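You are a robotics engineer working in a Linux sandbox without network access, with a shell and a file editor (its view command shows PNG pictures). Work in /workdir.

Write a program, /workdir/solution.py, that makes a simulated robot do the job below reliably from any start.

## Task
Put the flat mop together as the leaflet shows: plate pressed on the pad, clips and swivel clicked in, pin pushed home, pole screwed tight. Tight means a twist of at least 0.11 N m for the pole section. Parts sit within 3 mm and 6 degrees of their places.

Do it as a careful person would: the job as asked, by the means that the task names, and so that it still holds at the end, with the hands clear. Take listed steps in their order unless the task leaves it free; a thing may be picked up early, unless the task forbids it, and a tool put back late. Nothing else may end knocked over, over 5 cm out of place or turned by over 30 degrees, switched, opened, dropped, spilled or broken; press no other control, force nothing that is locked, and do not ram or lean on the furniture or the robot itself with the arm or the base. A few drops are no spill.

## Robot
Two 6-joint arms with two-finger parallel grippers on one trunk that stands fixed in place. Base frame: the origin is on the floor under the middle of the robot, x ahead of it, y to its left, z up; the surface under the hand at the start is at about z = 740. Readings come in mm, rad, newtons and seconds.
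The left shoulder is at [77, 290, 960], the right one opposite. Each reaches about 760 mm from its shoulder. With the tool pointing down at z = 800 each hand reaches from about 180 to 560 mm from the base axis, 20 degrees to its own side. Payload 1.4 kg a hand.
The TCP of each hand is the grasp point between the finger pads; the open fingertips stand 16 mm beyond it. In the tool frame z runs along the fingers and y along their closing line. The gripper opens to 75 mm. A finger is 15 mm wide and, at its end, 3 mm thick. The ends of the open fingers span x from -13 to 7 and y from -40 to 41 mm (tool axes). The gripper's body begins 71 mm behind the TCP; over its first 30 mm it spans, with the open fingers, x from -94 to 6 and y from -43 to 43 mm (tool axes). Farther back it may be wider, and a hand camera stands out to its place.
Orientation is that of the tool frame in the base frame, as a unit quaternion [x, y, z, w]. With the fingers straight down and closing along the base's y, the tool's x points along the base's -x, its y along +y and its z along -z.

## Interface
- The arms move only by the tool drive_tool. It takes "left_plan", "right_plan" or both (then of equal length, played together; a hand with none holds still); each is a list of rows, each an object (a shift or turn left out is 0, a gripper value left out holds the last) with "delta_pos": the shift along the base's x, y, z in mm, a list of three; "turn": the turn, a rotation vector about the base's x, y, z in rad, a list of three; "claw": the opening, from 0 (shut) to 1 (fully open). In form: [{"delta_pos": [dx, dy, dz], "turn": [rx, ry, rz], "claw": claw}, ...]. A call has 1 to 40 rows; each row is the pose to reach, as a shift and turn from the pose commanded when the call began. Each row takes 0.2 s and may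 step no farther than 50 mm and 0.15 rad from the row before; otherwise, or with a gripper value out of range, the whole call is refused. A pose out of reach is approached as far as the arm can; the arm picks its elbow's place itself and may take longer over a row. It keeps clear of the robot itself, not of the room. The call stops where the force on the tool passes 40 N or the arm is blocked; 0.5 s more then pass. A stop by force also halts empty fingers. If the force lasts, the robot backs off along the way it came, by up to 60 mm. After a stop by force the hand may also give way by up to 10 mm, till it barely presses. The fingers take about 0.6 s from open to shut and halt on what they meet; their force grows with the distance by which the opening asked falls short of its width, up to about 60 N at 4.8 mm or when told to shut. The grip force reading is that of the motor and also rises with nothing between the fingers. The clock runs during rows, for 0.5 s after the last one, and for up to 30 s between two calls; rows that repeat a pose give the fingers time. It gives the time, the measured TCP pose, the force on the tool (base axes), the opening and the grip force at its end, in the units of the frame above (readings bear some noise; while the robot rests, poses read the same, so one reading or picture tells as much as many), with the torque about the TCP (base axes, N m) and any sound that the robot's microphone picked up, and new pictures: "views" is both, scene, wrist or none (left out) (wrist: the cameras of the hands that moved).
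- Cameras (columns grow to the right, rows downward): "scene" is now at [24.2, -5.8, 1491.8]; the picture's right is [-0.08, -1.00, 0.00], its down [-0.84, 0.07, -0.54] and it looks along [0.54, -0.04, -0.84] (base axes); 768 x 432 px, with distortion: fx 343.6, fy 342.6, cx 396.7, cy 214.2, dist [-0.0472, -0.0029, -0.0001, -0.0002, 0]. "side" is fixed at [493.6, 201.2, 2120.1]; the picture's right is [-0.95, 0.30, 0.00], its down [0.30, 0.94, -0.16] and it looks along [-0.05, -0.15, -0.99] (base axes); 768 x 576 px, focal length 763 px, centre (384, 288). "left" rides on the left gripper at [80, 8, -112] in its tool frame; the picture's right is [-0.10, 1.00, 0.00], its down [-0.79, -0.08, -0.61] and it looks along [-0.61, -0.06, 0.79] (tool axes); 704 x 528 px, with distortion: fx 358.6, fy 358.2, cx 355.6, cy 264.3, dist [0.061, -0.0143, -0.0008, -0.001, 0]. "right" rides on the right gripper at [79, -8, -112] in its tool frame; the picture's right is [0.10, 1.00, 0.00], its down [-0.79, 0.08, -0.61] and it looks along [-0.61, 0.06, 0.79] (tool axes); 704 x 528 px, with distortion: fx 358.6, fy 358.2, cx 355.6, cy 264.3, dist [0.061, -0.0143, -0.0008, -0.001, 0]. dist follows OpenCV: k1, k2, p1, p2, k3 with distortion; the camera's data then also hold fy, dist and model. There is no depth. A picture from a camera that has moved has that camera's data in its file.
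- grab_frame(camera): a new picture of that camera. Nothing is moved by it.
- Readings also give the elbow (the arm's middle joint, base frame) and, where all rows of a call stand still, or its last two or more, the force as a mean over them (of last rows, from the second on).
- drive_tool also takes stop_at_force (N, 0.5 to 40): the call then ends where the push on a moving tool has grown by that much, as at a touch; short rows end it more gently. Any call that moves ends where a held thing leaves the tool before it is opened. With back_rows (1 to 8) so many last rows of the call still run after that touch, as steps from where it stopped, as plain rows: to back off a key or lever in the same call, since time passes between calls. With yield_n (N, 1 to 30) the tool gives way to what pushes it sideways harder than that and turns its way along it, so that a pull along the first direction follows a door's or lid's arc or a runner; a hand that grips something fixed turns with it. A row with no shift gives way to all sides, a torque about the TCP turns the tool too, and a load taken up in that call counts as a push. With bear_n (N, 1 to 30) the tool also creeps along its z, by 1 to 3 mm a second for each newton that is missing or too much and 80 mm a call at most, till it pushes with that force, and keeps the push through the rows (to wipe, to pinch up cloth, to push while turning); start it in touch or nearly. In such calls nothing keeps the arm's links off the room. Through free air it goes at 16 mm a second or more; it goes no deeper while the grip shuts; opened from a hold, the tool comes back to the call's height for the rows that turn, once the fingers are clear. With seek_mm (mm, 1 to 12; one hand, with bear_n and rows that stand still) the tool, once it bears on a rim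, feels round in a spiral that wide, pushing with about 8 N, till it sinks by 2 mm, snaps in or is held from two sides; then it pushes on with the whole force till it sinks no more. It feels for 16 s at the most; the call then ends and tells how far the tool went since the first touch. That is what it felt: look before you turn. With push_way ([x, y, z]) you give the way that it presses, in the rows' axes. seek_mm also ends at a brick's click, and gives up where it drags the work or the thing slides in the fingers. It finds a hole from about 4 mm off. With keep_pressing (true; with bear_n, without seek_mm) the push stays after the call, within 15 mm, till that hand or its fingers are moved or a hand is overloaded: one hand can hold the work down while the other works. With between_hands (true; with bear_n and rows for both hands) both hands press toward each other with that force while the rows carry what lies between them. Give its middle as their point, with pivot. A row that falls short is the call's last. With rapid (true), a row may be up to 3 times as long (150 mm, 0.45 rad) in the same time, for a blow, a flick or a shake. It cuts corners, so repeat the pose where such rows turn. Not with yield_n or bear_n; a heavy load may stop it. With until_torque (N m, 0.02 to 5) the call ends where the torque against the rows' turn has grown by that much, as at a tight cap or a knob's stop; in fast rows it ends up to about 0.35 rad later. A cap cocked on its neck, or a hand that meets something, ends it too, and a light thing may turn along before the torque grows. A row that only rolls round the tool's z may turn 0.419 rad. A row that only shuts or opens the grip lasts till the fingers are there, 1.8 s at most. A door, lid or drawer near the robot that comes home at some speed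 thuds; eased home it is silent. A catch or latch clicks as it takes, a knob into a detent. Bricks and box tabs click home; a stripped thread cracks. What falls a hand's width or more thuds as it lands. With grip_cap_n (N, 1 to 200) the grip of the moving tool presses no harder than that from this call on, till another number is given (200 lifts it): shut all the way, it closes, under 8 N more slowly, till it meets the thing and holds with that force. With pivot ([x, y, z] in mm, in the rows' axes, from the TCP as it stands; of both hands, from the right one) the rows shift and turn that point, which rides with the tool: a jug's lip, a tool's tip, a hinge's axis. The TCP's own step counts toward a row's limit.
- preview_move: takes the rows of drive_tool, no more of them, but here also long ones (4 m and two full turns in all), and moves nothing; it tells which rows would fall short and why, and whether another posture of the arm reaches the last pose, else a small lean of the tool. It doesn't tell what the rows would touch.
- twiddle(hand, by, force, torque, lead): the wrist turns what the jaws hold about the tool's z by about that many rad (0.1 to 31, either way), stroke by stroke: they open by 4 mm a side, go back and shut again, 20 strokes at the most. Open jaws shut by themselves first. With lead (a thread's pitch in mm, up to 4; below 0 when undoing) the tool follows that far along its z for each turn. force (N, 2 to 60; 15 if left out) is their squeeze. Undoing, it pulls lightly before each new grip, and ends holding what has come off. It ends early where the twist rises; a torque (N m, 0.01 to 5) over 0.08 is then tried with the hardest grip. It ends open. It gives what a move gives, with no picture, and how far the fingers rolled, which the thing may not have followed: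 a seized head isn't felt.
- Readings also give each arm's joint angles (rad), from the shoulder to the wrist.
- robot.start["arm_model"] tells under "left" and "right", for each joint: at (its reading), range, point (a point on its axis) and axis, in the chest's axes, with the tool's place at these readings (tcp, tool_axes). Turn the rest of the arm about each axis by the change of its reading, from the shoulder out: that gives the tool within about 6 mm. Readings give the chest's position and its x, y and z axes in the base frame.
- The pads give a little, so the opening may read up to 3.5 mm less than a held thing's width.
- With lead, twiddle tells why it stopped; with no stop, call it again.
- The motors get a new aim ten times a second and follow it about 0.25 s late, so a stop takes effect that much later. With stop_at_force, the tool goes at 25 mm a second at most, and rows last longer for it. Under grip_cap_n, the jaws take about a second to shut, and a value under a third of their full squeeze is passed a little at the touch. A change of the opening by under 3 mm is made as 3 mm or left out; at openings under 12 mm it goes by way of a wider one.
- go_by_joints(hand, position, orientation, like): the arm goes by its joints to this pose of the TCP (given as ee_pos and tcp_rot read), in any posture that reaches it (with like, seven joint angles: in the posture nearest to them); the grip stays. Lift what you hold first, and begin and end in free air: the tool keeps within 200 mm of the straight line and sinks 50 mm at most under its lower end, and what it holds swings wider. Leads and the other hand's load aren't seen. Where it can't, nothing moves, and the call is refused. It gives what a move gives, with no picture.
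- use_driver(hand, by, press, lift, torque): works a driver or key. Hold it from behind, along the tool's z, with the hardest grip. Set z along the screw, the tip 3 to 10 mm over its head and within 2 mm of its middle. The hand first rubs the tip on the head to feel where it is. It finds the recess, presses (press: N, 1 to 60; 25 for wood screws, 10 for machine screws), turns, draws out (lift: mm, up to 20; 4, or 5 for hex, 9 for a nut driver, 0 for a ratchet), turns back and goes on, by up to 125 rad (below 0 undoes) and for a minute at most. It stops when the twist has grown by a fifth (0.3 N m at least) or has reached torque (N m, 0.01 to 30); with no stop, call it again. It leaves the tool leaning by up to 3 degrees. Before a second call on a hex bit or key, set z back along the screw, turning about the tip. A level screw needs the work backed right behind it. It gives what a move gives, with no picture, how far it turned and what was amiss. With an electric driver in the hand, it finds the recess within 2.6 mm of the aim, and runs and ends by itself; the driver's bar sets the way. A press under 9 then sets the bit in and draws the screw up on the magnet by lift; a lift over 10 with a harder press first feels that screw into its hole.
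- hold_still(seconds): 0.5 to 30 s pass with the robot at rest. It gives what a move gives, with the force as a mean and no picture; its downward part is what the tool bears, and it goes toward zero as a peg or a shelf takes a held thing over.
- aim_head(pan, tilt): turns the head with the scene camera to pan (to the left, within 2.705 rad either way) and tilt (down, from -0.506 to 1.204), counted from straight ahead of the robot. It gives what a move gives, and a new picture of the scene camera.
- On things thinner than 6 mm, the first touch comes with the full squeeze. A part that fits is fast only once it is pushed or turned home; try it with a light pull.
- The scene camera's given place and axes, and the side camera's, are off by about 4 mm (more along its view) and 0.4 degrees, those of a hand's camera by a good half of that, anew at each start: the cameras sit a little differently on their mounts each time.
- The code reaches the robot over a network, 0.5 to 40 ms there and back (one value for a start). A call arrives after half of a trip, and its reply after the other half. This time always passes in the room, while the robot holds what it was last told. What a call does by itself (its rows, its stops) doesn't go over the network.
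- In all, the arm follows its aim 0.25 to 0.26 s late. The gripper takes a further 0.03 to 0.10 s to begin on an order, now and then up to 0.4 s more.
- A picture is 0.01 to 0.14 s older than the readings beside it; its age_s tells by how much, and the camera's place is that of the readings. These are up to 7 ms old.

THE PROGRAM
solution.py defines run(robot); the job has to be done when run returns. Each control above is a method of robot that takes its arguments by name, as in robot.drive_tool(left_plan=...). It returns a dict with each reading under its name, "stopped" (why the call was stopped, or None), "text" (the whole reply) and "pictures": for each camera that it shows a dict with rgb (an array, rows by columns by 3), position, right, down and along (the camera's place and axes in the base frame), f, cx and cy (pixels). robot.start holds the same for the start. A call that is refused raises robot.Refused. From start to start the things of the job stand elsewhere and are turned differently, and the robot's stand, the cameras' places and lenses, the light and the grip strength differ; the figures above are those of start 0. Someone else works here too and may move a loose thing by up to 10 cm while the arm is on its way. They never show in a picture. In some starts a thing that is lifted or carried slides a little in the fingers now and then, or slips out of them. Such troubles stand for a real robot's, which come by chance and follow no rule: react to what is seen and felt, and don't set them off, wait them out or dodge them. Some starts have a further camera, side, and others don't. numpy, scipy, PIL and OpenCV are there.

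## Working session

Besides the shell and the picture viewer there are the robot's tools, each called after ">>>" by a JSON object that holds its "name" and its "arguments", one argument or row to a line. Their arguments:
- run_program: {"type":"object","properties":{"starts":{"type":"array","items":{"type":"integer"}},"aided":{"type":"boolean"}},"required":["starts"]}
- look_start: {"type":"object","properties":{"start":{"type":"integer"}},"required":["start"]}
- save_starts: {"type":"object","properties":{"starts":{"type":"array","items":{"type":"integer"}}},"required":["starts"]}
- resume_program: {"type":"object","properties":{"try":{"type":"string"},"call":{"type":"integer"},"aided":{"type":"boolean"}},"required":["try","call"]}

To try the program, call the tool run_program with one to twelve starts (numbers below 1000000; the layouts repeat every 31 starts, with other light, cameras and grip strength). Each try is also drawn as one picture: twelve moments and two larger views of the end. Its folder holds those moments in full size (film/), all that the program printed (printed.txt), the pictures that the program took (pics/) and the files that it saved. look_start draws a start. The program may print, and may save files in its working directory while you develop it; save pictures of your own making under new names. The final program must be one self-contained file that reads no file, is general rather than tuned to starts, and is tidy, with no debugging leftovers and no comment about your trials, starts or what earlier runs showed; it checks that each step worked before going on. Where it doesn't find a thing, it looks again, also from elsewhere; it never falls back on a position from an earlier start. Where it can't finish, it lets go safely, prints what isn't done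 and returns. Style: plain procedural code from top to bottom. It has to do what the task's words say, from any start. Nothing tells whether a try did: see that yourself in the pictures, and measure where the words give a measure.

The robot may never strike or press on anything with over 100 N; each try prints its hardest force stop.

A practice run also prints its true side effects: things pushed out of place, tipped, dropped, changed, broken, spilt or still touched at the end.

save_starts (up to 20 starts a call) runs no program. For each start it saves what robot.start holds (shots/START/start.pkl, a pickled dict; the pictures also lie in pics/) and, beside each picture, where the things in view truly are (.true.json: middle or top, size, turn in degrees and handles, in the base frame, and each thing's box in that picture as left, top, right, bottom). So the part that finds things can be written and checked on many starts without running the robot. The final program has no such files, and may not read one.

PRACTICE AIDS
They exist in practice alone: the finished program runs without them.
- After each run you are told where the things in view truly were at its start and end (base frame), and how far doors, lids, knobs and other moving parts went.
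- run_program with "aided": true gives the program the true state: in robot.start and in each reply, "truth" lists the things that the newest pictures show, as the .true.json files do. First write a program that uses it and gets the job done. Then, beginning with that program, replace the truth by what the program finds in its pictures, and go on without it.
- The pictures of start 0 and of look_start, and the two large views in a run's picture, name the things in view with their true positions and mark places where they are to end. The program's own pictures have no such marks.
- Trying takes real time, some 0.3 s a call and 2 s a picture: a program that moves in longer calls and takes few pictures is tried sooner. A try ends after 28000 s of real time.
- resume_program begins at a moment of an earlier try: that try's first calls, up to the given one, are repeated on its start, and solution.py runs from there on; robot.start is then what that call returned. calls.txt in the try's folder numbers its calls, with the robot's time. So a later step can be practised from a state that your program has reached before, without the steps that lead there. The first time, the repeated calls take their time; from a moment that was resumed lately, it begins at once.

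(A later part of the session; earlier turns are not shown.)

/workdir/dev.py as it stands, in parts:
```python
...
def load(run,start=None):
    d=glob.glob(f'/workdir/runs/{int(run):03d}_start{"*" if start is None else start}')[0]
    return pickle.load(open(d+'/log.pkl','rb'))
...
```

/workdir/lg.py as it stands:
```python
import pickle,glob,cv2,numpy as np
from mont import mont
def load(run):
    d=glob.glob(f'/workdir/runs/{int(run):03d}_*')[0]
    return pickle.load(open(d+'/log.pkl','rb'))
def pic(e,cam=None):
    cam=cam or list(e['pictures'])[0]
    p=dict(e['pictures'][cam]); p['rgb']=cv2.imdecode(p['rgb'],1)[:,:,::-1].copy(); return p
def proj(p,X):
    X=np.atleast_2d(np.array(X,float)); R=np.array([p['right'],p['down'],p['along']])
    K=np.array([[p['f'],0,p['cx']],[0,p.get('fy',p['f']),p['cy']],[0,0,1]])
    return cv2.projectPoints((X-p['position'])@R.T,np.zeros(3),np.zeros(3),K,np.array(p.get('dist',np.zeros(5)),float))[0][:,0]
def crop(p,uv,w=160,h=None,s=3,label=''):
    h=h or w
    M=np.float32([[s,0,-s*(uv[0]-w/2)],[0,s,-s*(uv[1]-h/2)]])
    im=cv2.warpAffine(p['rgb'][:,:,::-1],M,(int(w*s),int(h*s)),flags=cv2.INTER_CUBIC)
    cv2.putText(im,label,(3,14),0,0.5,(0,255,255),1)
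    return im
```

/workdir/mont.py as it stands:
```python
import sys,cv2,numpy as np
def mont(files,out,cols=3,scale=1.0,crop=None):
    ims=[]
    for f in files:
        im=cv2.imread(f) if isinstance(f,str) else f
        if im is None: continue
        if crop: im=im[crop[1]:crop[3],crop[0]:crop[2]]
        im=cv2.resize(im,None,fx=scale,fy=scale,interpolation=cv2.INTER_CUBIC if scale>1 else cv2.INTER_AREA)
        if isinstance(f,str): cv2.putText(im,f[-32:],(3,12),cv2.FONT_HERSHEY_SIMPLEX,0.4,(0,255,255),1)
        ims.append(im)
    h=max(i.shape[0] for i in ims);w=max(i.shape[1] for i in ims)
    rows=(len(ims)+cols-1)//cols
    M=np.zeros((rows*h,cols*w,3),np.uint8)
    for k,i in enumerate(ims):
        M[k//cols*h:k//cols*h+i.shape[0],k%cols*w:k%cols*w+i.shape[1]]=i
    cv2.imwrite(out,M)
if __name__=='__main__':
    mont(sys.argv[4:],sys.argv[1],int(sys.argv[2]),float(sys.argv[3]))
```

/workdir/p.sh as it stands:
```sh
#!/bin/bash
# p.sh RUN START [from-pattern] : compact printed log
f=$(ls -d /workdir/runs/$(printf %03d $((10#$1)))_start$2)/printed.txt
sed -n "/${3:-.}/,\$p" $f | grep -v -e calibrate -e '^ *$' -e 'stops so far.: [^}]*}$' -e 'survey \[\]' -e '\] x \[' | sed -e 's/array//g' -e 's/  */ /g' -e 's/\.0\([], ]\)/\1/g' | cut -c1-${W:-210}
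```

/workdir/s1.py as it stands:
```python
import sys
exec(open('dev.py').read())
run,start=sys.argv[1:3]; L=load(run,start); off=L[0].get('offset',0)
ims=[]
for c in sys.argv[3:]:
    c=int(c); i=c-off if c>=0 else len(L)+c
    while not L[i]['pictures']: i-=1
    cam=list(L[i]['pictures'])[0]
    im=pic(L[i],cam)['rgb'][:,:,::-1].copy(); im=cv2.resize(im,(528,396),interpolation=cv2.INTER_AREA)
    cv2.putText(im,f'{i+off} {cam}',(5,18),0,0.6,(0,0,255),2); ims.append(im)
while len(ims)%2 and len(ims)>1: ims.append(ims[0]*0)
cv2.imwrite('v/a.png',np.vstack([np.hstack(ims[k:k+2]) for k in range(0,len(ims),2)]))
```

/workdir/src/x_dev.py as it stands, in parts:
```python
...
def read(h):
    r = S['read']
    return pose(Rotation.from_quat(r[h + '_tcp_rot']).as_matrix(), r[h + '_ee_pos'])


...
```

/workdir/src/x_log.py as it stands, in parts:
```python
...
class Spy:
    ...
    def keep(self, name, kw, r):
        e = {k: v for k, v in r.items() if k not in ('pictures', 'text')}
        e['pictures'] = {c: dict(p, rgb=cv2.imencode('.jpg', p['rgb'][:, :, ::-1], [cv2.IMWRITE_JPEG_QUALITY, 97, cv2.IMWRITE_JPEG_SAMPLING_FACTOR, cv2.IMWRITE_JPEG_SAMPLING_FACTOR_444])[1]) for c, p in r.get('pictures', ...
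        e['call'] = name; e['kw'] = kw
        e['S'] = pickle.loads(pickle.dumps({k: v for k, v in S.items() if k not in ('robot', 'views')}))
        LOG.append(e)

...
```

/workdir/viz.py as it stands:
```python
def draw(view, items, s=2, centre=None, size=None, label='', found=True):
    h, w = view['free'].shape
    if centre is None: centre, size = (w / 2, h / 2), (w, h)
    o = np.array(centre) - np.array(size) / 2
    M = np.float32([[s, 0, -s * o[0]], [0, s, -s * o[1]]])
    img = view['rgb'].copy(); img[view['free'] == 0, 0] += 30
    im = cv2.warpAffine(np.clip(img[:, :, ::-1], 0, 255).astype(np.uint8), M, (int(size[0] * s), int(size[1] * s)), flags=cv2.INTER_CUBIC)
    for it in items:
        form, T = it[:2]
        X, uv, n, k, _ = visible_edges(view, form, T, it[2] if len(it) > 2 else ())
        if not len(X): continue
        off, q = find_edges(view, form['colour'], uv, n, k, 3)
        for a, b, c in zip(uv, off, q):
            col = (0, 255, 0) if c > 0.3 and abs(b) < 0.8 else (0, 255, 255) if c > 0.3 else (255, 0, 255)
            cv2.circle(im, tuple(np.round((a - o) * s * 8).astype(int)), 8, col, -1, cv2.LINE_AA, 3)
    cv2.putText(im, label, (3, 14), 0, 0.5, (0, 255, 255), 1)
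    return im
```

>>> {"name": "run_program", "arguments": {
  "starts": [12,7,13,1],
  "aided": true
}}

```text
start 12: the program did not end by itself; ended at 520 s after 211 calls; force stops 0; side effects: none; picture: runs/034_start12/film.png
truly, at the start (base frame, mm): mop pad middle [452.0, 75.0, 744.0], turned -95.0 degrees; mop plate middle [289.0, -3.0, 752.0], turned -87.0 degrees; pole socket middle [346.0, -9.0, 763.0], turned -97.0 degrees; hinge pin middle [327.0, -307.0, 748.0], turned -143.0 degrees; end clip middle [348.0, 321.0, 751.0], turned 69.0 degrees; end clip middle [497.0, 478.0, 751.0], turned 103.0 degrees; swivel fork middle [459.0, 321.0, 753.0], turned -173.0 degrees; pole section middle [510.0, -300.0, 885.0], turned -89.0 degrees; mop parts holder middle [510.0, -260.0, 758.0], turned -89.0 degrees; mop leaflet middle [733.0, 176.0, 873.0], turned -86.0 degrees
truly, at the end (base frame, mm): mop pad middle [310.0, 93.0, 744.0], turned -95.0 degrees; mop plate middle [309.0, 92.0, 761.0], turned -95.0 degrees; pole socket middle [361.0, 441.0, 782.0], turned -179.0 degrees; hinge pin middle [327.0, -307.0, 748.0], turned -143.0 degrees; end clip middle [348.0, 321.0, 751.0], turned 69.0 degrees; end clip middle [497.0, 478.0, 751.0], turned 103.0 degrees; swivel fork middle [459.0, 321.0, 753.0], turned -173.0 degrees; pole section middle [510.0, -300.0, 885.0], turned -89.0 degrees; mop leaflet middle [733.0, 176.0, 873.0], turned -86.0 degrees
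22] hunt pad [460.  80. 765.] (0.44, 0.0)
[107 t=225] hunt pad [580.  60. 765.] None
[109 t=228] hunt pad [380.   0. 765.] (0.48, 0.0)
[111 t=231] hunt pad [420. 180. 765.] (0.43, 0.0)
[113 t=234] hunt pad [600. 260. 765.] None
[116 t=244] hunt pad [ 520. -140.  765.] None
[118 t=249] hunt pad [ 540. -360.  765.] None
[121 t=257] hunt pad [400. 400. 765.] None
[123 t=260] hunt pad [280. 120. 765.] None
[126 t=268] hunt pad [ 280. -520.  765.] None
[128 t=272] hunt pad [ 380. -220.  765.] None
[130 t=275] hunt pad [600. -20. 765.] None
[133 t=315] hunt pad [300. 540. 765.] None
[136 t=323] hunt pad [320. -60. 765.] (0.23, 0.0)
[139 t=333] hunt pad [580. 300. 765.] None
[141 t=336] hunt pad [320. 240. 765.] (0.42, 0.0)
[143 t=339] hunt pad [560. 160. 765.] None
[146 t=350] hunt pad [ 640. -300.  765.] None
[150 t=365] hunt pad [620. 500. 765.] None
[153 t=373] hunt pad [ 620. -520.  765.] None
[153 t=373] TROUBLE the pad can't be found
[157 t=380] look round {'leaflet': 0.93, 'plate': 0.85, 'pad': 0, 'holder': 0.63, 'pole': 0.63, 'socket': 0.69, 'pin': 0.58, 'fork': 0.77, 'clip1': 0.81, 'clip2': 0.79} {'pad', 'plate'}
[157 t=380] STEP plate pressed on the pad
[159 t=386] spot pad (0.0, 0, 9, array([0., 0., 0., 0., 0., 0.]))
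[161 t=391] spot pad (0.0, 0, 9, array([0., 0., 0., 0., 0., 0.]))
[163 t=394] spot pad (0.0, 0, 9, array([0., 0., 0., 0., 0., 0.]))
[165 t=400] look round {'leaflet': 0.93, 'plate': 0.84, 'pad': 0, 'holder': 0.6, 'pole': 0.63, 'socket': 0.69, 'pin': 0.58, 'fork': 0.77, 'clip1': 0.82, 'clip2': 0.78} {'pad', 'plate'}
[167 t=406] spot pad (0.0, 0, 9, array([0., 0., 0., 0., 0., 0.]))
[169 t=411] spot pad (0.0, 0, 9, array([0., 0., 0., 0., 0., 0.]))
[171 t=414] spot pad (0.0, 0, 9, array([0., 0., 0., 0., 0., 0.]))
[173 t=416] hunt pad [460.  80. 765.] (0.55, 0.0)
[175 t=420] hunt pad [580.  60. 765.] None
[177 t=422] hunt pad [380.   0. 765.] (0.41, 0.0)
[179 t=425] hunt pad [420. 180. 765.] (0.35, 0.0)
[181 t=428] hunt pad [600. 260. 765.] None
[184 t=439] hunt pad [ 520. -140.  765.] None
[186 t=444] hunt pad [ 540. -360.  765.] None
[189 t=452] hunt pad [400. 400. 765.] None
[191 t=456] hunt pad [280. 120. 765.] None
[194 t=465] hunt pad [ 280. -520.  765.] None
[196 t=469] hunt pad [ 380. -220.  765.] (0.31, 0.04)
[198 t=473] hunt pad [600. -20. 765.] None
[201 t=483] hunt pad [300. 540. 765.] None
[204 t=490] hunt pad [320. -60. 765.] (0.18, 0.23)
[207 t=500] hunt pad [580. 300. 765.] None
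[209 t=503] hunt pad [320. 240. 765.] (0.3, 0.0)

start 7: the program did not end by itself; ended at 1172 s after 416 calls; force stops 0; side effects: none; picture: runs/034_start7/film.png
truly, at the start (base frame, mm): mop pad middle [523.0, 58.0, 744.0], turned -83.0 degrees; mop plate middle [334.0, 76.0, 752.0], turned -90.0 degrees; pole socket middle [617.0, -258.0, 782.0], turned 143.0 degrees; hinge pin middle [350.0, -240.0, 748.0], turned 124.0 degrees; end clip middle [348.0, 302.0, 751.0], turned -155.0 degrees; end clip middle [484.0, 413.0, 751.0], turned 116.0 degrees; swivel fork middle [462.0, 308.0, 753.0], turned -179.0 degrees; pole section middle [499.0, -265.0, 885.0], turned -68.0 degrees; mop parts holder middle [484.0, -228.0, 758.0], turned -68.0 degrees
truly, at the end (base frame, mm): mop pad middle [381.0, 55.0, 744.0], turned -84.0 degrees; mop plate middle [379.0, 57.0, 761.0], turned -84.0 degrees; pole socket middle [617.0, -258.0, 782.0], turned 143.0 degrees; hinge pin middle [350.0, -240.0, 748.0], turned 124.0 degrees; end clip middle [348.0, 302.0, 751.0], turned -155.0 degrees; end clip middle [484.0, 413.0, 751.0], turned 116.0 degrees; swivel fork middle [462.0, 308.0, 753.0], turned -179.0 degrees; pole section middle [499.0, -265.0, 885.0], turned -68.0 degrees
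                                                                                                                                                                                                                                                                                                                                                                                                                                                                                                                                                                                                                                                                                                                                                                                                                                                                                                                                                                                                                                                                                                                                                                                                                                                                                                                                                                                                                                                                                                                                                                                                                                                                                                                                                                                                                                                                                                                                                                                                                                                                                                                                                                                                                                                                                                                                                                                                                                                                                                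                                                     
real time 1131 cpu 141 calls 417 pictures 165

start 13: the program did not end by itself; ended at 217 s after 106 calls; force stops 0; side effects: none; picture: runs/034_start13/film.png
truly, at the start (base frame, mm): mop pad middle [401.0, -52.0, 744.0], turned -90.0 degrees; mop plate middle [245.0, -15.0, 752.0], turned 78.0 degrees; pole socket middle [337.0, -328.0, 782.0], turned 21.0 degrees; hinge pin middle [314.0, -385.0, 748.0], turned 109.0 degrees; end clip middle [257.0, 278.0, 751.0], turned 169.0 degrees; end clip middle [443.0, 195.0, 751.0], turned -16.0 degrees; swivel fork middle [401.0, 316.0, 753.0], turned -98.0 degrees; pole section middle [442.0, -468.0, 885.0], turned -94.0 degrees; mop parts holder middle [444.0, -428.0, 758.0], turned -94.0 degrees
truly, at the end (base frame, mm): mop pad middle [258.0, -59.0, 744.0], turned -90.0 degrees; mop plate middle [256.0, -58.0, 761.0], turned 89.0 degrees; pole socket middle [337.0, -328.0, 782.0], turned 21.0 degrees; hinge pin middle [314.0, -385.0, 748.0], turned 109.0 degrees; end clip middle [257.0, 278.0, 751.0], turned 169.0 degrees; end clip middle [443.0, 195.0, 751.0], turned -16.0 degrees; swivel fork middle [401.0, 316.0, 753.0], turned -98.0 degrees; pole section middle [442.0, -468.0, 885.0], turned -94.0 degrees; mop parts holder middle [444.0, -428.0, 758.0], turned -94.0 degrees; mop leaflet middle [700.0, -204.0, 873.0], turned -81.0 degrees
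0.96, 5.0)
[15 t=38] right calibrate (0.92, 8.2)
[17 t=42] right calibrate (0.91, 15.3)
[19 t=44] right calibrate (0.95, 5.4)
[19 t=44] STEP plate pressed on the pad
[21 t=46] spot pad (0.98, 248, 9, array([ 0.44, -5.67,  0.23, -0.39,  0.15, -0.13]))
[23 t=48] plan plate right final 40.6 tilts [5. 5.] [405.85 -58.23 749.  ]
[28 t=61] at grasp [-0.85 -0.06  0.34 -0.05 -0.15 -0.14]
[31 t=64] load plate 0.83 145 [-0.    0.21 -0.02 -0.14 -0.18 -0.22]
[31 t=64] route 785.0 15 100 2
[33 t=66] load plate 0.77 134 [-0.09 -0.1   0.15  0.31 -0.02  0.05]
[36 t=71] pad 0.86 0.75 114 [ 0.6  -2.54 29.47  0.44 -0.89  0.06] <pad [401.0, -52.0, 744.0] -90.0 0> <plate [401.0, -53.0, 792.0] 90.0 1>
[37 t=71] REPLY preview_move None {'every row is in reach': ''}
[40 t=74] pad 0.86 0.4 57 [ 1.96 -0.95  9.92  0.09 -0.15  0.09] <pad [401.0, -52.0, 744.0] -90.0 0> <plate [401.0, -51.0, 773.0] 90.0 0>
[41 t=74] REPLY preview_move None {'every row is in reach': ''}
[44 t=79] pad 0.72 0.0 0 [ 0.79  0.16 -2.02  0.05 -0.26 -0.11] <pad [402.0, -51.0, 745.0] -90.0 0> <plate [400.0, -50.0, 761.0] 89.0 0>
[44 t=79] TROUBLE the pad isn't where it was seen
[50 t=90] route 785.0 15 100 2
[58 t=107] look round {'leaflet': 0.91, 'plate': 0.86, 'pad': 0, 'holder': 0.63, 'pole': 0.61, 'socket': 0.63, 'pin': 0.73, 'fork': 0.83, 'clip1': 0.81, 'clip2': 0.84} {'plate'}
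[58 t=107] STEP plate pressed on the pad
[60 t=112] spot pad (0.0, 0, 9, array([0., 0., 0., 0., 0., 0.]))
[62 t=117] spot pad (0.0, 0, 9, array([0., 0., 0., 0., 0., 0.]))
[64 t=119] spot pad (0.0, 0, 9, array([0., 0., 0., 0., 0., 0.]))
[66 t=125] look round {'leaflet': 0.91, 'plate': 0.87, 'pad': 0, 'holder': 0.57, 'pole': 0.61, 'socket': 0.64, 'pin': 0.73, 'fork': 0.83, 'clip1': 0.85, 'clip2': 0.83} {'pad', 'plate'}
[68 t=130] spot pad (0.0, 0, 9, array([0., 0., 0., 0., 0., 0.]))
[70 t=134] spot pad (0.0, 0, 9, array([0., 0., 0., 0., 0., 0.]))
[72 t=137] spot pad (0.0, 0, 9, array([0., 0., 0., 0., 0., 0.]))
[74 t=139] hunt pad [400. -60. 765.] (0.3, 0.0)
[76 t=141] hunt pad [520. -80. 765.] None
[78 t=144] hunt pad [280. -40. 765.] None
[81 t=156] hunt pad [440.  80. 765.] None
[84 t=165] hunt pad [ 380. -260.  765.] None
[86 t=168] hunt pad [ 600. -280.  765.] None
[88 t=170] hunt pad [ 500. -500.  765.] None
[91 t=180] hunt pad [200. 480. 765.] None
[94 t=187] hunt pad [ 220. -200.  765.] None
[97 t=196] hunt pad [220. 120. 765.] None
[100 t=203] hunt pad [ 220. -500.  765.] None
[103 t=209] hunt pad [240. 320. 765.] (0.37, 0.02)

start 1: the program did not end by itself; ended at 309 s after 140 calls; force stops 0; side effects: none; picture: runs/034_start1/film.png
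truly, at the start (base frame, mm): mop pad middle [452.0, -125.0, 744.0], turned -95.0 degrees; mop plate middle [252.0, -83.0, 752.0], turned -85.0 degrees; pole socket middle [311.0, -317.0, 782.0], turned 49.0 degrees; hinge pin middle [233.0, -350.0, 748.0], turned -29.0 degrees; end clip middle [269.0, 143.0, 751.0], turned 91.0 degrees; end clip middle [501.0, 179.0, 751.0], turned -94.0 degrees; swivel fork middle [353.0, 156.0, 753.0], turned -121.0 degrees; pole section middle [325.0, -470.0, 885.0], turned -87.0 degrees; mop parts holder middle [323.0, -430.0, 758.0], turned -87.0 degrees; mop leaflet middle [674.0, -219.0, 873.0], turned -87.0 degrees
truly, at the end (base frame, mm): mop pad middle [305.0, -89.0, 744.0], turned -96.0 degrees; mop plate middle [307.0, -88.0, 761.0], turned -96.0 degrees; pole socket middle [311.0, -317.0, 782.0], turned 49.0 degrees; hinge pin middle [233.0, -350.0, 748.0], turned -29.0 degrees; end clip middle [269.0, 143.0, 751.0], turned 91.0 degrees; end clip middle [501.0, 179.0, 751.0], turned -94.0 degrees; swivel fork middle [353.0, 156.0, 753.0], turned -121.0 degrees; pole section middle [325.0, -470.0, 885.0], turned -87.0 degrees; mop leaflet middle [674.0, -219.0, 873.0], turned -87.0 degrees; mop parts holder middle [323.0, -430.0, 758.0], turned -87.0 degrees
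 'plate': 0.86, 'pad': 0, 'holder': 0.48, 'pole': 0.64, 'socket': 0.61, 'pin': 0.72, 'fork': 0.86, 'clip1': 0.83, 'clip2': 0.75} {'plate'}
[58 t=109] STEP plate pressed on the pad
[60 t=115] spot pad (0.0, 0, 9, array([0., 0., 0., 0., 0., 0.]))
[62 t=119] spot pad (0.0, 0, 9, array([0., 0., 0., 0., 0., 0.]))
[64 t=126] spot pad (0.0, 0, 9, array([0., 0., 0., 0., 0., 0.]))
[66 t=131] look round {'leaflet': 0.9, 'plate': 0.86, 'pad': 0, 'holder': 0.48, 'pole': 0.63, 'socket': 0.63, 'pin': 0.73, 'fork': 0.85, 'clip1': 0.84, 'clip2': 0.74} {'plate', 'pad'}
[68 t=137] spot pad (0.0, 0, 9, array([0., 0., 0., 0., 0., 0.]))
[70 t=140] spot pad (0.0, 0, 9, array([0., 0., 0., 0., 0., 0.]))
[72 t=143] spot pad (0.0, 0, 9, array([0., 0., 0., 0., 0., 0.]))
[74 t=145] hunt pad [ 460. -140.  765.] None
[76 t=147] hunt pad [460. -40. 765.] None
[78 t=149] hunt pad [ 340. -240.  765.] (0.26, 0.0)
[80 t=152] hunt pad [ 540. -280.  765.] None
[82 t=155] hunt pad [260. -60. 765.] None
[84 t=162] hunt pad [ 280. -420.  765.] None
[86 t=164] hunt pad [ 420. -500.  765.] None
[88 t=169] hunt pad [ 220. -240.  765.] None
[91 t=178] hunt pad [220. 120. 765.] None
[93 t=180] hunt pad [220. 340. 765.] None
[95 t=185] hunt pad [540.  40. 765.] None
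[98 t=195] hunt pad [ 540. -400.  765.] None
[101 t=206] hunt pad [380.  40. 765.] None
[104 t=215] hunt pad [ 480. -240.  765.] None
[106 t=222] hunt pad [ 280. -560.  765.] None
[109 t=228] hunt pad [280. 460. 765.] None
[112 t=236] hunt pad [ 320. -140.  765.] None
[115 t=246] hunt pad [440. 240. 765.] None
[118 t=255] hunt pad [ 280. -340.  765.] (0.34, 0.0)
[121 t=264] hunt pad [620. 360. 765.] None
[121 t=264] TROUBLE the pad can't be found
[126 t=273] look round {'leaflet': 0.9, 'plate': 0.86, 'pad': 0, 'holder': 0.48, 'pole': 0.64, 'socket': 0.63, 'pin': 0.72, 'fork': 0.83, 'clip1': 0.82, 'clip2': 0.69} {'plate', 'pad'}
[126 t=273] STEP plate pressed on the pad
[128 t=280] spot pad (0.0, 0, 9, array([0., 0., 0., 0., 0., 0.]))
[130 t=284] spot pad (0.0, 0, 9, array([0., 0., 0., 0., 0., 0.]))
[132 t=288] spot pad (0.0, 0, 9, array([0., 0., 0., 0., 0., 0.]))
[134 t=296] look round {'leaflet': 0.9, 'plate': 0.87, 'pad': 0, 'holder': 0.48, 'pole': 0.63, 'socket': 0.62, 'pin': 0.72, 'fork': 0.86, 'clip1': 0.84, 'clip2': 0.73} {'plate', 'pad'}
[136 t=302] spot pad (0.0, 0, 9, array([0., 0., 0., 0., 0., 0.]))
[138 t=307] spot pad (0.0, 0, 9, array([0., 0., 0., 0., 0., 0.]))
[140 t=309] spot pad (0.0, 0, 9, array([0., 0., 0., 0., 0., 0.]))
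```

```bash
cd /workdir; for s in 12 1; do W=190 ./p.sh 34 $s | grep -e adrift -e afresh -e '\] pad ' -e insert -e lifted | head -9; done; W=190 ./p.sh 34 7 | grep -e '\] pad ' -e insert -e lifted -e TROUBLE| head -6; tail -c 600 runs/034_start13/printed.txt | tail -5 | cut -c1-200; ls runs/034_start13; grep -h -e landed -e lifted runs/026_start{0,7,12,13}/printed.txt | sed 's/  */ /g' | cut -c1-200; sed -n 53,87p src/d_vision.py
```

```text
[2 t=7] adrift [ 0.06 -0.38 0.2 -0.24 -0.2 -0.11]
[3 t=8] afresh [ 0.06 -0.38 0.2 -0.24 -0.2 -0.11]
[3 t=8] adrift [ 0.42 0.01 -0.03 -0.21 0.18 0.18]
[4 t=9] afresh [ 0.39 0.04 -0.08 -0.16 0.12 0.17]
[67 t=148] pad 0.88 0.88 136 [-1.01 -0.29 29.26 -0.04 0.08 0.29] <pad [452, 75, 744] -95 0> <plate [450, 73, 792] -95 0>
[71 t=152] pad 0.85 0.93 135 [ 0.73 0.37 10.88 -0.11 -0.34 0.13] <pad [452, 75, 744] -95 0> <plate [451, 74, 773] -95 0>
[75 t=157] pad 0.78 0 0 [ 0.82 -0.08 -1.82 0.02 -0.3 -0.18] <pad [452, 75, 744] -95 0> <plate [452, 74, 761] -95 0>
[2 t=7] adrift [-0.05 -0.28 0.22 -0.04 0.02 -0.1 ]
[3 t=8] afresh [-0.02 -0.28 0.21 -0.02 -0.08 -0.08]
[3 t=8] adrift [ 0.27 -0.06 -0.18 -0.28 0.01 0.06]
[4 t=9] afresh [ 0.03 -0.18 0.09 -0.36 -0.1 -0.01]
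[36 t=72] pad 0.84 0.83 126 [-0.98 -0.22 32.28 0.43 -0.88 0.34] <pad [452, -125, 744] -95 0> <plate [450, -125, 793] -95 0>
[40 t=75] pad 0.84 0.86 122 [-0.65 -1.68 9.12 -0.16 0.03 0.07] <pad [452, -125, 744] -95 0> <plate [451, -127, 770] -95 1>
[44 t=80] pad 0.76 0.23 26 [ 2.58 1.05 0.35 0.33 -0.17 -0.09] <pad [452, -125, 745] -95 0> <plate [454, -125, 761] -96 1>
[38 t=85] pad 0.9 0.98 144 [-1.24 -4.14 32.38 0.18 -0.83 -0.4 ] <pad [523, 58, 744] -83 0> <plate [521, 53, 794] -84 0>
[42 t=89] pad 0.9 0.98 140 [ 2.17 0.87 10.56 -0.18 -0.32 0.19] <pad [523, 58, 744] -83 0> <plate [525, 58, 772] -83 1>
[46 t=93] pad 0.83 0.54 23 [-2.81 2.34 -0.07 0.27 0.25 0.64] <pad [524, 58, 745] -83 1> <plate [522, 59, 762] -83 1>
[46 t=93] insert plate 0 -0.1 3.7 [0. 0.8 3.7]
[50 t=98] pad 0.85 0.17 20 [-2.44 -0.05 7.61 0.32 0.46 0.9 ] <pad [524, 56, 752] -84 1> <plate [523, 58, 769] -84 1>
[50 t=98] TROUBLE the pad isn't where it was seen
[91 t=180] hunt pad [200. 480. 765.] None
[94 t=187] hunt pad [ 220. -200.  765.] None
[97 t=196] hunt pad [220. 120. 765.] None
[100 t=203] hunt pad [ 220. -500.  765.] None
[103 t=209] hunt pad [240. 320. 765.] (0.37, 0.02)
calls.txt
film
film.png
pics
printed.txt
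solution.py
[87 t=120] landed 0.85 [ 2.19 -0.81 0.38 0.01 -1.1 -0.14] [1. 2.2 0.8] <pad [515.0, -31.0, 745.0] -90.0 1> <plate [517.0, -31.0, 762.0] -90.0 1>
[91 t=127] lifted 0.87 0.4 58 <pad [511.0, -32.0, 759.0] -90.0 1> <plate [513.0, -33.0, 776.0] -90.0 1>
[58 t=96] landed 0.87 [ 1.15 1.67 0.64 -0.02 -0.4 0.35] [-1.1 0.4 -0.6] <pad [524.0, 58.0, 745.0] -83.0 0> <plate [525.0, 59.0, 761.0] -83.0 0>
[62 t=103] lifted 0.88 0.0 0 <pad [522.0, 60.0, 765.0] -83.0 1> <plate [523.0, 60.0, 781.0] -83.0 1>
[77 t=135] landed 0.72 [ 1.51 -0.11 -1.29 0. -0.46 0.04] [-1. 0.8 2.2] <pad [452.0, 75.0, 744.0] -95.0 0> <plate [451.0, 74.0, 761.0] -95.0 0>
[81 t=141] lifted 0.9 0.91 132 <pad [452.0, 75.0, 744.0] -95.0 0> <plate [451.0, 75.0, 781.0] -95.0 0>
[42 t=70] landed 0.68 [ 1.39 -0.41 0.73 0.11 0.62 -0.03] [-0.5 -0.5 1.7] <pad [402.0, -52.0, 745.0] -90.0 0> <plate [402.0, -53.0, 761.0] 90.0 0>
[46 t=76] lifted 0.76 0.0 0 <pad [399.0, -54.0, 763.0] -90.0 1> <plate [399.0, -54.0, 779.0] 90.0 1>
def visible_edges(view, form, T, others=()):
    """The edge samples of a shape that a view can show: points, pixels, outward pixel normals, kinds."""
    eye = apply(inv(T), view["T"][:3, 3])
    kind, sight = form["kind"], eye - form["core"]
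    sight /= np.linalg.norm(sight, axis=1)[:, None]
    f1, f2 = (sight * form["n1"]).sum(1), (sight * form["n2"]).sum(1)
    out = np.cross(form["tangent"], sight)
    length = np.linalg.norm(out, axis=1)
    out /= np.maximum(length, 1e-6)[:, None]
    flat = kind >= RIM
    way = np.where(flat[:, None], form["n2"], form["n1"] + form["n2"])
    out[(kind != BARREL) & ((out * way).sum(1) < 0)] *= -1
    keep = (length > 0.2) & np.where(flat, f1 > 0.2, (kind == BARREL) | (f1 * f2 < 0))
    if (kind == BORDER).any():
        keep &= (kind == BORDER) == ("hand" in view)
    index = np.flatnonzero(keep)
    P, out = (form["core"] + out * form["radius"][:, None])[index], out[index]
    ok = ~crosses(form["solids"], eye, P, -0.35, 1.0)
    ok &= flat[index] | ~crosses(form["solids"], eye, P + 1.2 * out, 0.0, 9.0)
    X = apply(T, P)
    for other, U in others:
        back = inv(U)
        ok &= ~crosses(other["solids"], apply(back, view["T"][:3, 3]), apply(back, X), 0.3, 0.99)
        if other["colour"] == form["colour"]:
            ok &= flat[index] | ~crosses(other["painted"], apply(back, view["T"][:3, 3]), apply(back @ T, P + 1.2 * out), 0.0, 9.0)
    uv = project(view, X)
    h, w = view["free"].shape
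    ok &= (uv > 4).all(1) & (uv < (w - 5, h - 5)).all(1) & ((X - view["T"][:3, 3]) @ view["T"][:3, 2] > 30)
    ok[ok] = view["free"][uv[ok, 1].round().astype(int), uv[ok, 0].round().astype(int)] > 0
    X, uv, index = X[ok], uv[ok], index[ok]
    t = project(view, X + 0.1 * form["tangent"][index] @ T[:3, :3].T) - uv
    normal = t[:, ::-1] * (1, -1) / np.maximum(np.linalg.norm(t, axis=1), 1e-9)[:, None]
    normal *= np.sign(((project(view, X + 0.1 * out[ok] @ T[:3, :3].T) - uv) * normal).sum(1))[:, None]
    return X, uv, normal, kind[index], index
```

```bash
cd /workdir; cat > t31.py <<'E'
exec(open('dev.py').read())
for run,st,a,b in ((26,12,72,82),(26,0,83,92),(26,7,55,63),(26,13,39,47),(34,7,42,52)):
    L=load(run,st)
    print(run,st)
    for i in range(a,b):
        e=L[i]
        if e['call']=='drive_tool':
            h='left' if 'left_plan' in e['kw'] else 'right'
            print('  ',i,round(e['time'],1),len(e['kw'][h+'_plan']),e[h+'_ee_pos'],e[h+'_contact_force'],e.get('heard'))
E
python3 t31.py; for s in 12 13 1; do grep -h "heard" runs/034_start$s/printed.txt | head -3 | cut -c1-150; done; tail -3 runs/034_start13/calls.txt | cut -c1-200; free -g | head -2
```

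```text
26 12
   72 130.2 2 [453.1, 71.1, 786.8] [-0.9, 0.1, -0.5] None
   73 131.2 2 [452.4, 71.2, 784.9] [0.4, -0.2, -0.8] None
   74 132.1 2 [451.9, 71.4, 782.0] [-0.1, 0.8, -1.5] None
   75 133.1 2 [452.5, 71.2, 779.7] [-0.6, 1.0, -1.1] None
   76 134.7 5 [453.0, 71.2, 777.1] [-1.0, 0.8, 2.2] None
   78 137.2 9 [450.2, 69.5, 773.5] [-0.8, -0.4, 22.0] None
   79 139.3 8 [453.0, 71.1, 777.9] [-2.0, -0.4, -1.0] None
   80 140.7 4 [452.2, 71.4, 798.3] [-0.4, -0.7, -2.5] None
26 0
   83 116.6 2 [514.8, -31.4, 781.1] [1.0, 0.8, -2.4] None
   84 117.6 2 [515.1, -31.1, 780.8] [0.8, -0.2, -1.3] None
   85 118.5 2 [515.3, -30.1, 780.6] [1.7, 0.2, -1.3] None
   86 120.0 5 [516.4, -31.4, 778.2] [1.0, 2.2, 0.8] None
   88 123.2 13 [511.8, -33.2, 772.3] [0.2, -0.8, 22.3] None
   89 125.9 11 [515.5, -31.4, 778.3] [-0.3, 0.2, -2.7] None
   90 127.2 4 [513.6, -32.9, 793.5] [-0.3, 0.2, -2.8] None
26 7
   55 93.3 2 [521.8, 65.3, 785.3] [0.0, -0.4, -1.7] None
   56 94.2 2 [521.5, 65.4, 783.0] [-0.9, 0.4, -0.1] None
   57 95.8 5 [522.7, 65.7, 779.9] [-1.1, 0.4, -0.6] None
   59 98.8 12 [519.9, 69.1, 774.1] [-3.5, 0.3, 22.6] None
   60 101.3 10 [524.6, 66.1, 783.2] [0.0, -0.7, -1.8] None
   61 102.7 4 [521.4, 65.5, 801.3] [3.5, -1.3, -2.8] None
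26 13
   39 68.1 2 [397.0, -40.5, 785.6] [0.4, -0.9, -1.5] None
   40 69.0 2 [397.0, -40.3, 782.8] [-1.1, -2.1, -0.2] None
   41 70.5 5 [396.7, -40.9, 780.1] [-0.5, -0.5, 1.7] None
   43 72.7 8 [394.8, -39.6, 776.0] [0.8, -0.5, 21.3] None
   44 74.6 7 [396.7, -41.2, 781.6] [-1.3, -1.5, -1.9] None
   45 75.9 4 [395.3, -43.2, 800.0] [-0.2, 0.0, -3.4] None
104 212.2 s drive_tool
105 216.6 s drive_tool
106 216.7 s grab_frame
               total        used        free      shared  buff/cache   available
Mem:               3           0           3           0           0           3Traceback (most recent call last):
  File "/workdir/t31.py", line 3, in <module>
    L=load(run,st)
  File "<string>", line 9, in load
EOFError: Ran out of input
```

```bash
cd /workdir; sed -i "s/if k not in ('robot', 'views')/if k not in ('robot', 'views', 'overview')/" src/x_log.py; cat > t31.py <<'E'
exec(open('dev.py').read())
L=load(26,12); last=None
for i,e in enumerate(L):
    if e.get('truth'):
        t={x['name']:x for x in e['truth']}
        s=[(t[n]['centre'],t[n]['yaw'],t[n]['tilt']) for n in ('mop pad','mop plate') if n in t]
        if 60<i<110 or i%100<3: print(i,s)
print([x for x in L[77]['truth'] if 'pad' in x['name']])
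E
python3 t31.py | head -30; python3 s1.py 26 12 77 81
```

```text
0 [([452.0, 75.0, 744.0], -95.0, 0), ([289.0, -3.0, 752.0], -87.0, 0)]
1 [([452.0, 75.0, 744.0], -95.0, 0), ([289.0, -3.0, 752.0], -87.0, 0)]
2 [([452.0, 75.0, 744.0], -95.0, 0), ([289.0, -3.0, 752.0], -87.0, 0)]
61 [([452.0, 75.0, 744.0], -95.0, 0), ([289.0, -3.0, 752.0], -87.0, 0)]
62 [([452.0, 75.0, 744.0], -95.0, 0), ([289.0, -3.0, 772.0], -87.0, 0)]
63 [([452.0, 75.0, 744.0], -95.0, 0), ([289.0, -3.0, 772.0], -87.0, 0)]
64 [([452.0, 75.0, 744.0], -95.0, 0), ([452.0, 72.0, 793.0], -95.0, 0)]
65 [([452.0, 75.0, 744.0], -95.0, 0), ([452.0, 72.0, 793.0], -95.0, 0)]
66 [([452.0, 75.0, 744.0], -95.0, 0), ([452.0, 72.0, 793.0], -95.0, 0)]
67 [([452.0, 75.0, 744.0], -95.0, 0), ([452.0, 72.0, 793.0], -95.0, 0)]
68 [([452.0, 75.0, 744.0], -95.0, 0), ([452.0, 72.0, 793.0], -95.0, 0)]
69 [([452.0, 75.0, 744.0], -95.0, 0), ([451.0, 73.0, 778.0], -95.0, 0)]
70 [([452.0, 75.0, 744.0], -95.0, 0), ([451.0, 73.0, 778.0], -95.0, 0)]
71 [([452.0, 75.0, 744.0], -95.0, 0), ([451.0, 74.0, 771.0], -95.0, 0)]
72 [([452.0, 75.0, 744.0], -95.0, 0), ([452.0, 74.0, 770.0], -95.0, 0)]
73 [([452.0, 75.0, 744.0], -95.0, 0), ([451.0, 74.0, 768.0], -95.0, 0)]
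74 [([452.0, 75.0, 744.0], -95.0, 0), ([451.0, 74.0, 765.0], -95.0, 0)]
75 [([452.0, 75.0, 744.0], -95.0, 0), ([451.0, 74.0, 763.0], -95.0, 0)]
76 [([452.0, 75.0, 744.0], -95.0, 0), ([451.0, 74.0, 761.0], -95.0, 0)]
77 [([452.0, 75.0, 744.0], -95.0, 0), ([451.0, 74.0, 761.0], -95.0, 0)]
78 [([452.0, 75.0, 744.0], -95.0, 0), ([451.0, 74.0, 761.0], -95.0, 0)]
79 [([452.0, 75.0, 744.0], -95.0, 0), ([451.0, 74.0, 761.0], -95.0, 0)]
80 [([452.0, 75.0, 744.0], -95.0, 0), ([451.0, 75.0, 781.0], -95.0, 0)]
81 [([452.0, 75.0, 744.0], -95.0, 0), ([451.0, 75.0, 781.0], -95.0, 0)]
82 [([452.0, 75.0, 744.0], -95.0, 0), ([451.0, 74.0, 781.0], -95.0, 0)]
83 [([452.0, 75.0, 744.0], -95.0, 0), ([396.0, 24.0, 779.0], -109.0, 0)]
84 [([452.0, 75.0, 744.0], -95.0, 0), ([396.0, 24.0, 779.0], -109.0, 0)]
85 [([452.0, 75.0, 744.0], -95.0, 0), ([397.0, 22.0, 768.0], -109.0, 0)]
86 [([452.0, 75.0, 744.0], -95.0, 0), ([397.0, 22.0, 766.0], -109.0, 0)]
87 [([452.0, 75.0, 744.0], -95.0, 0), ([394.0, 25.0, 762.0], -109.0, 1)]
```

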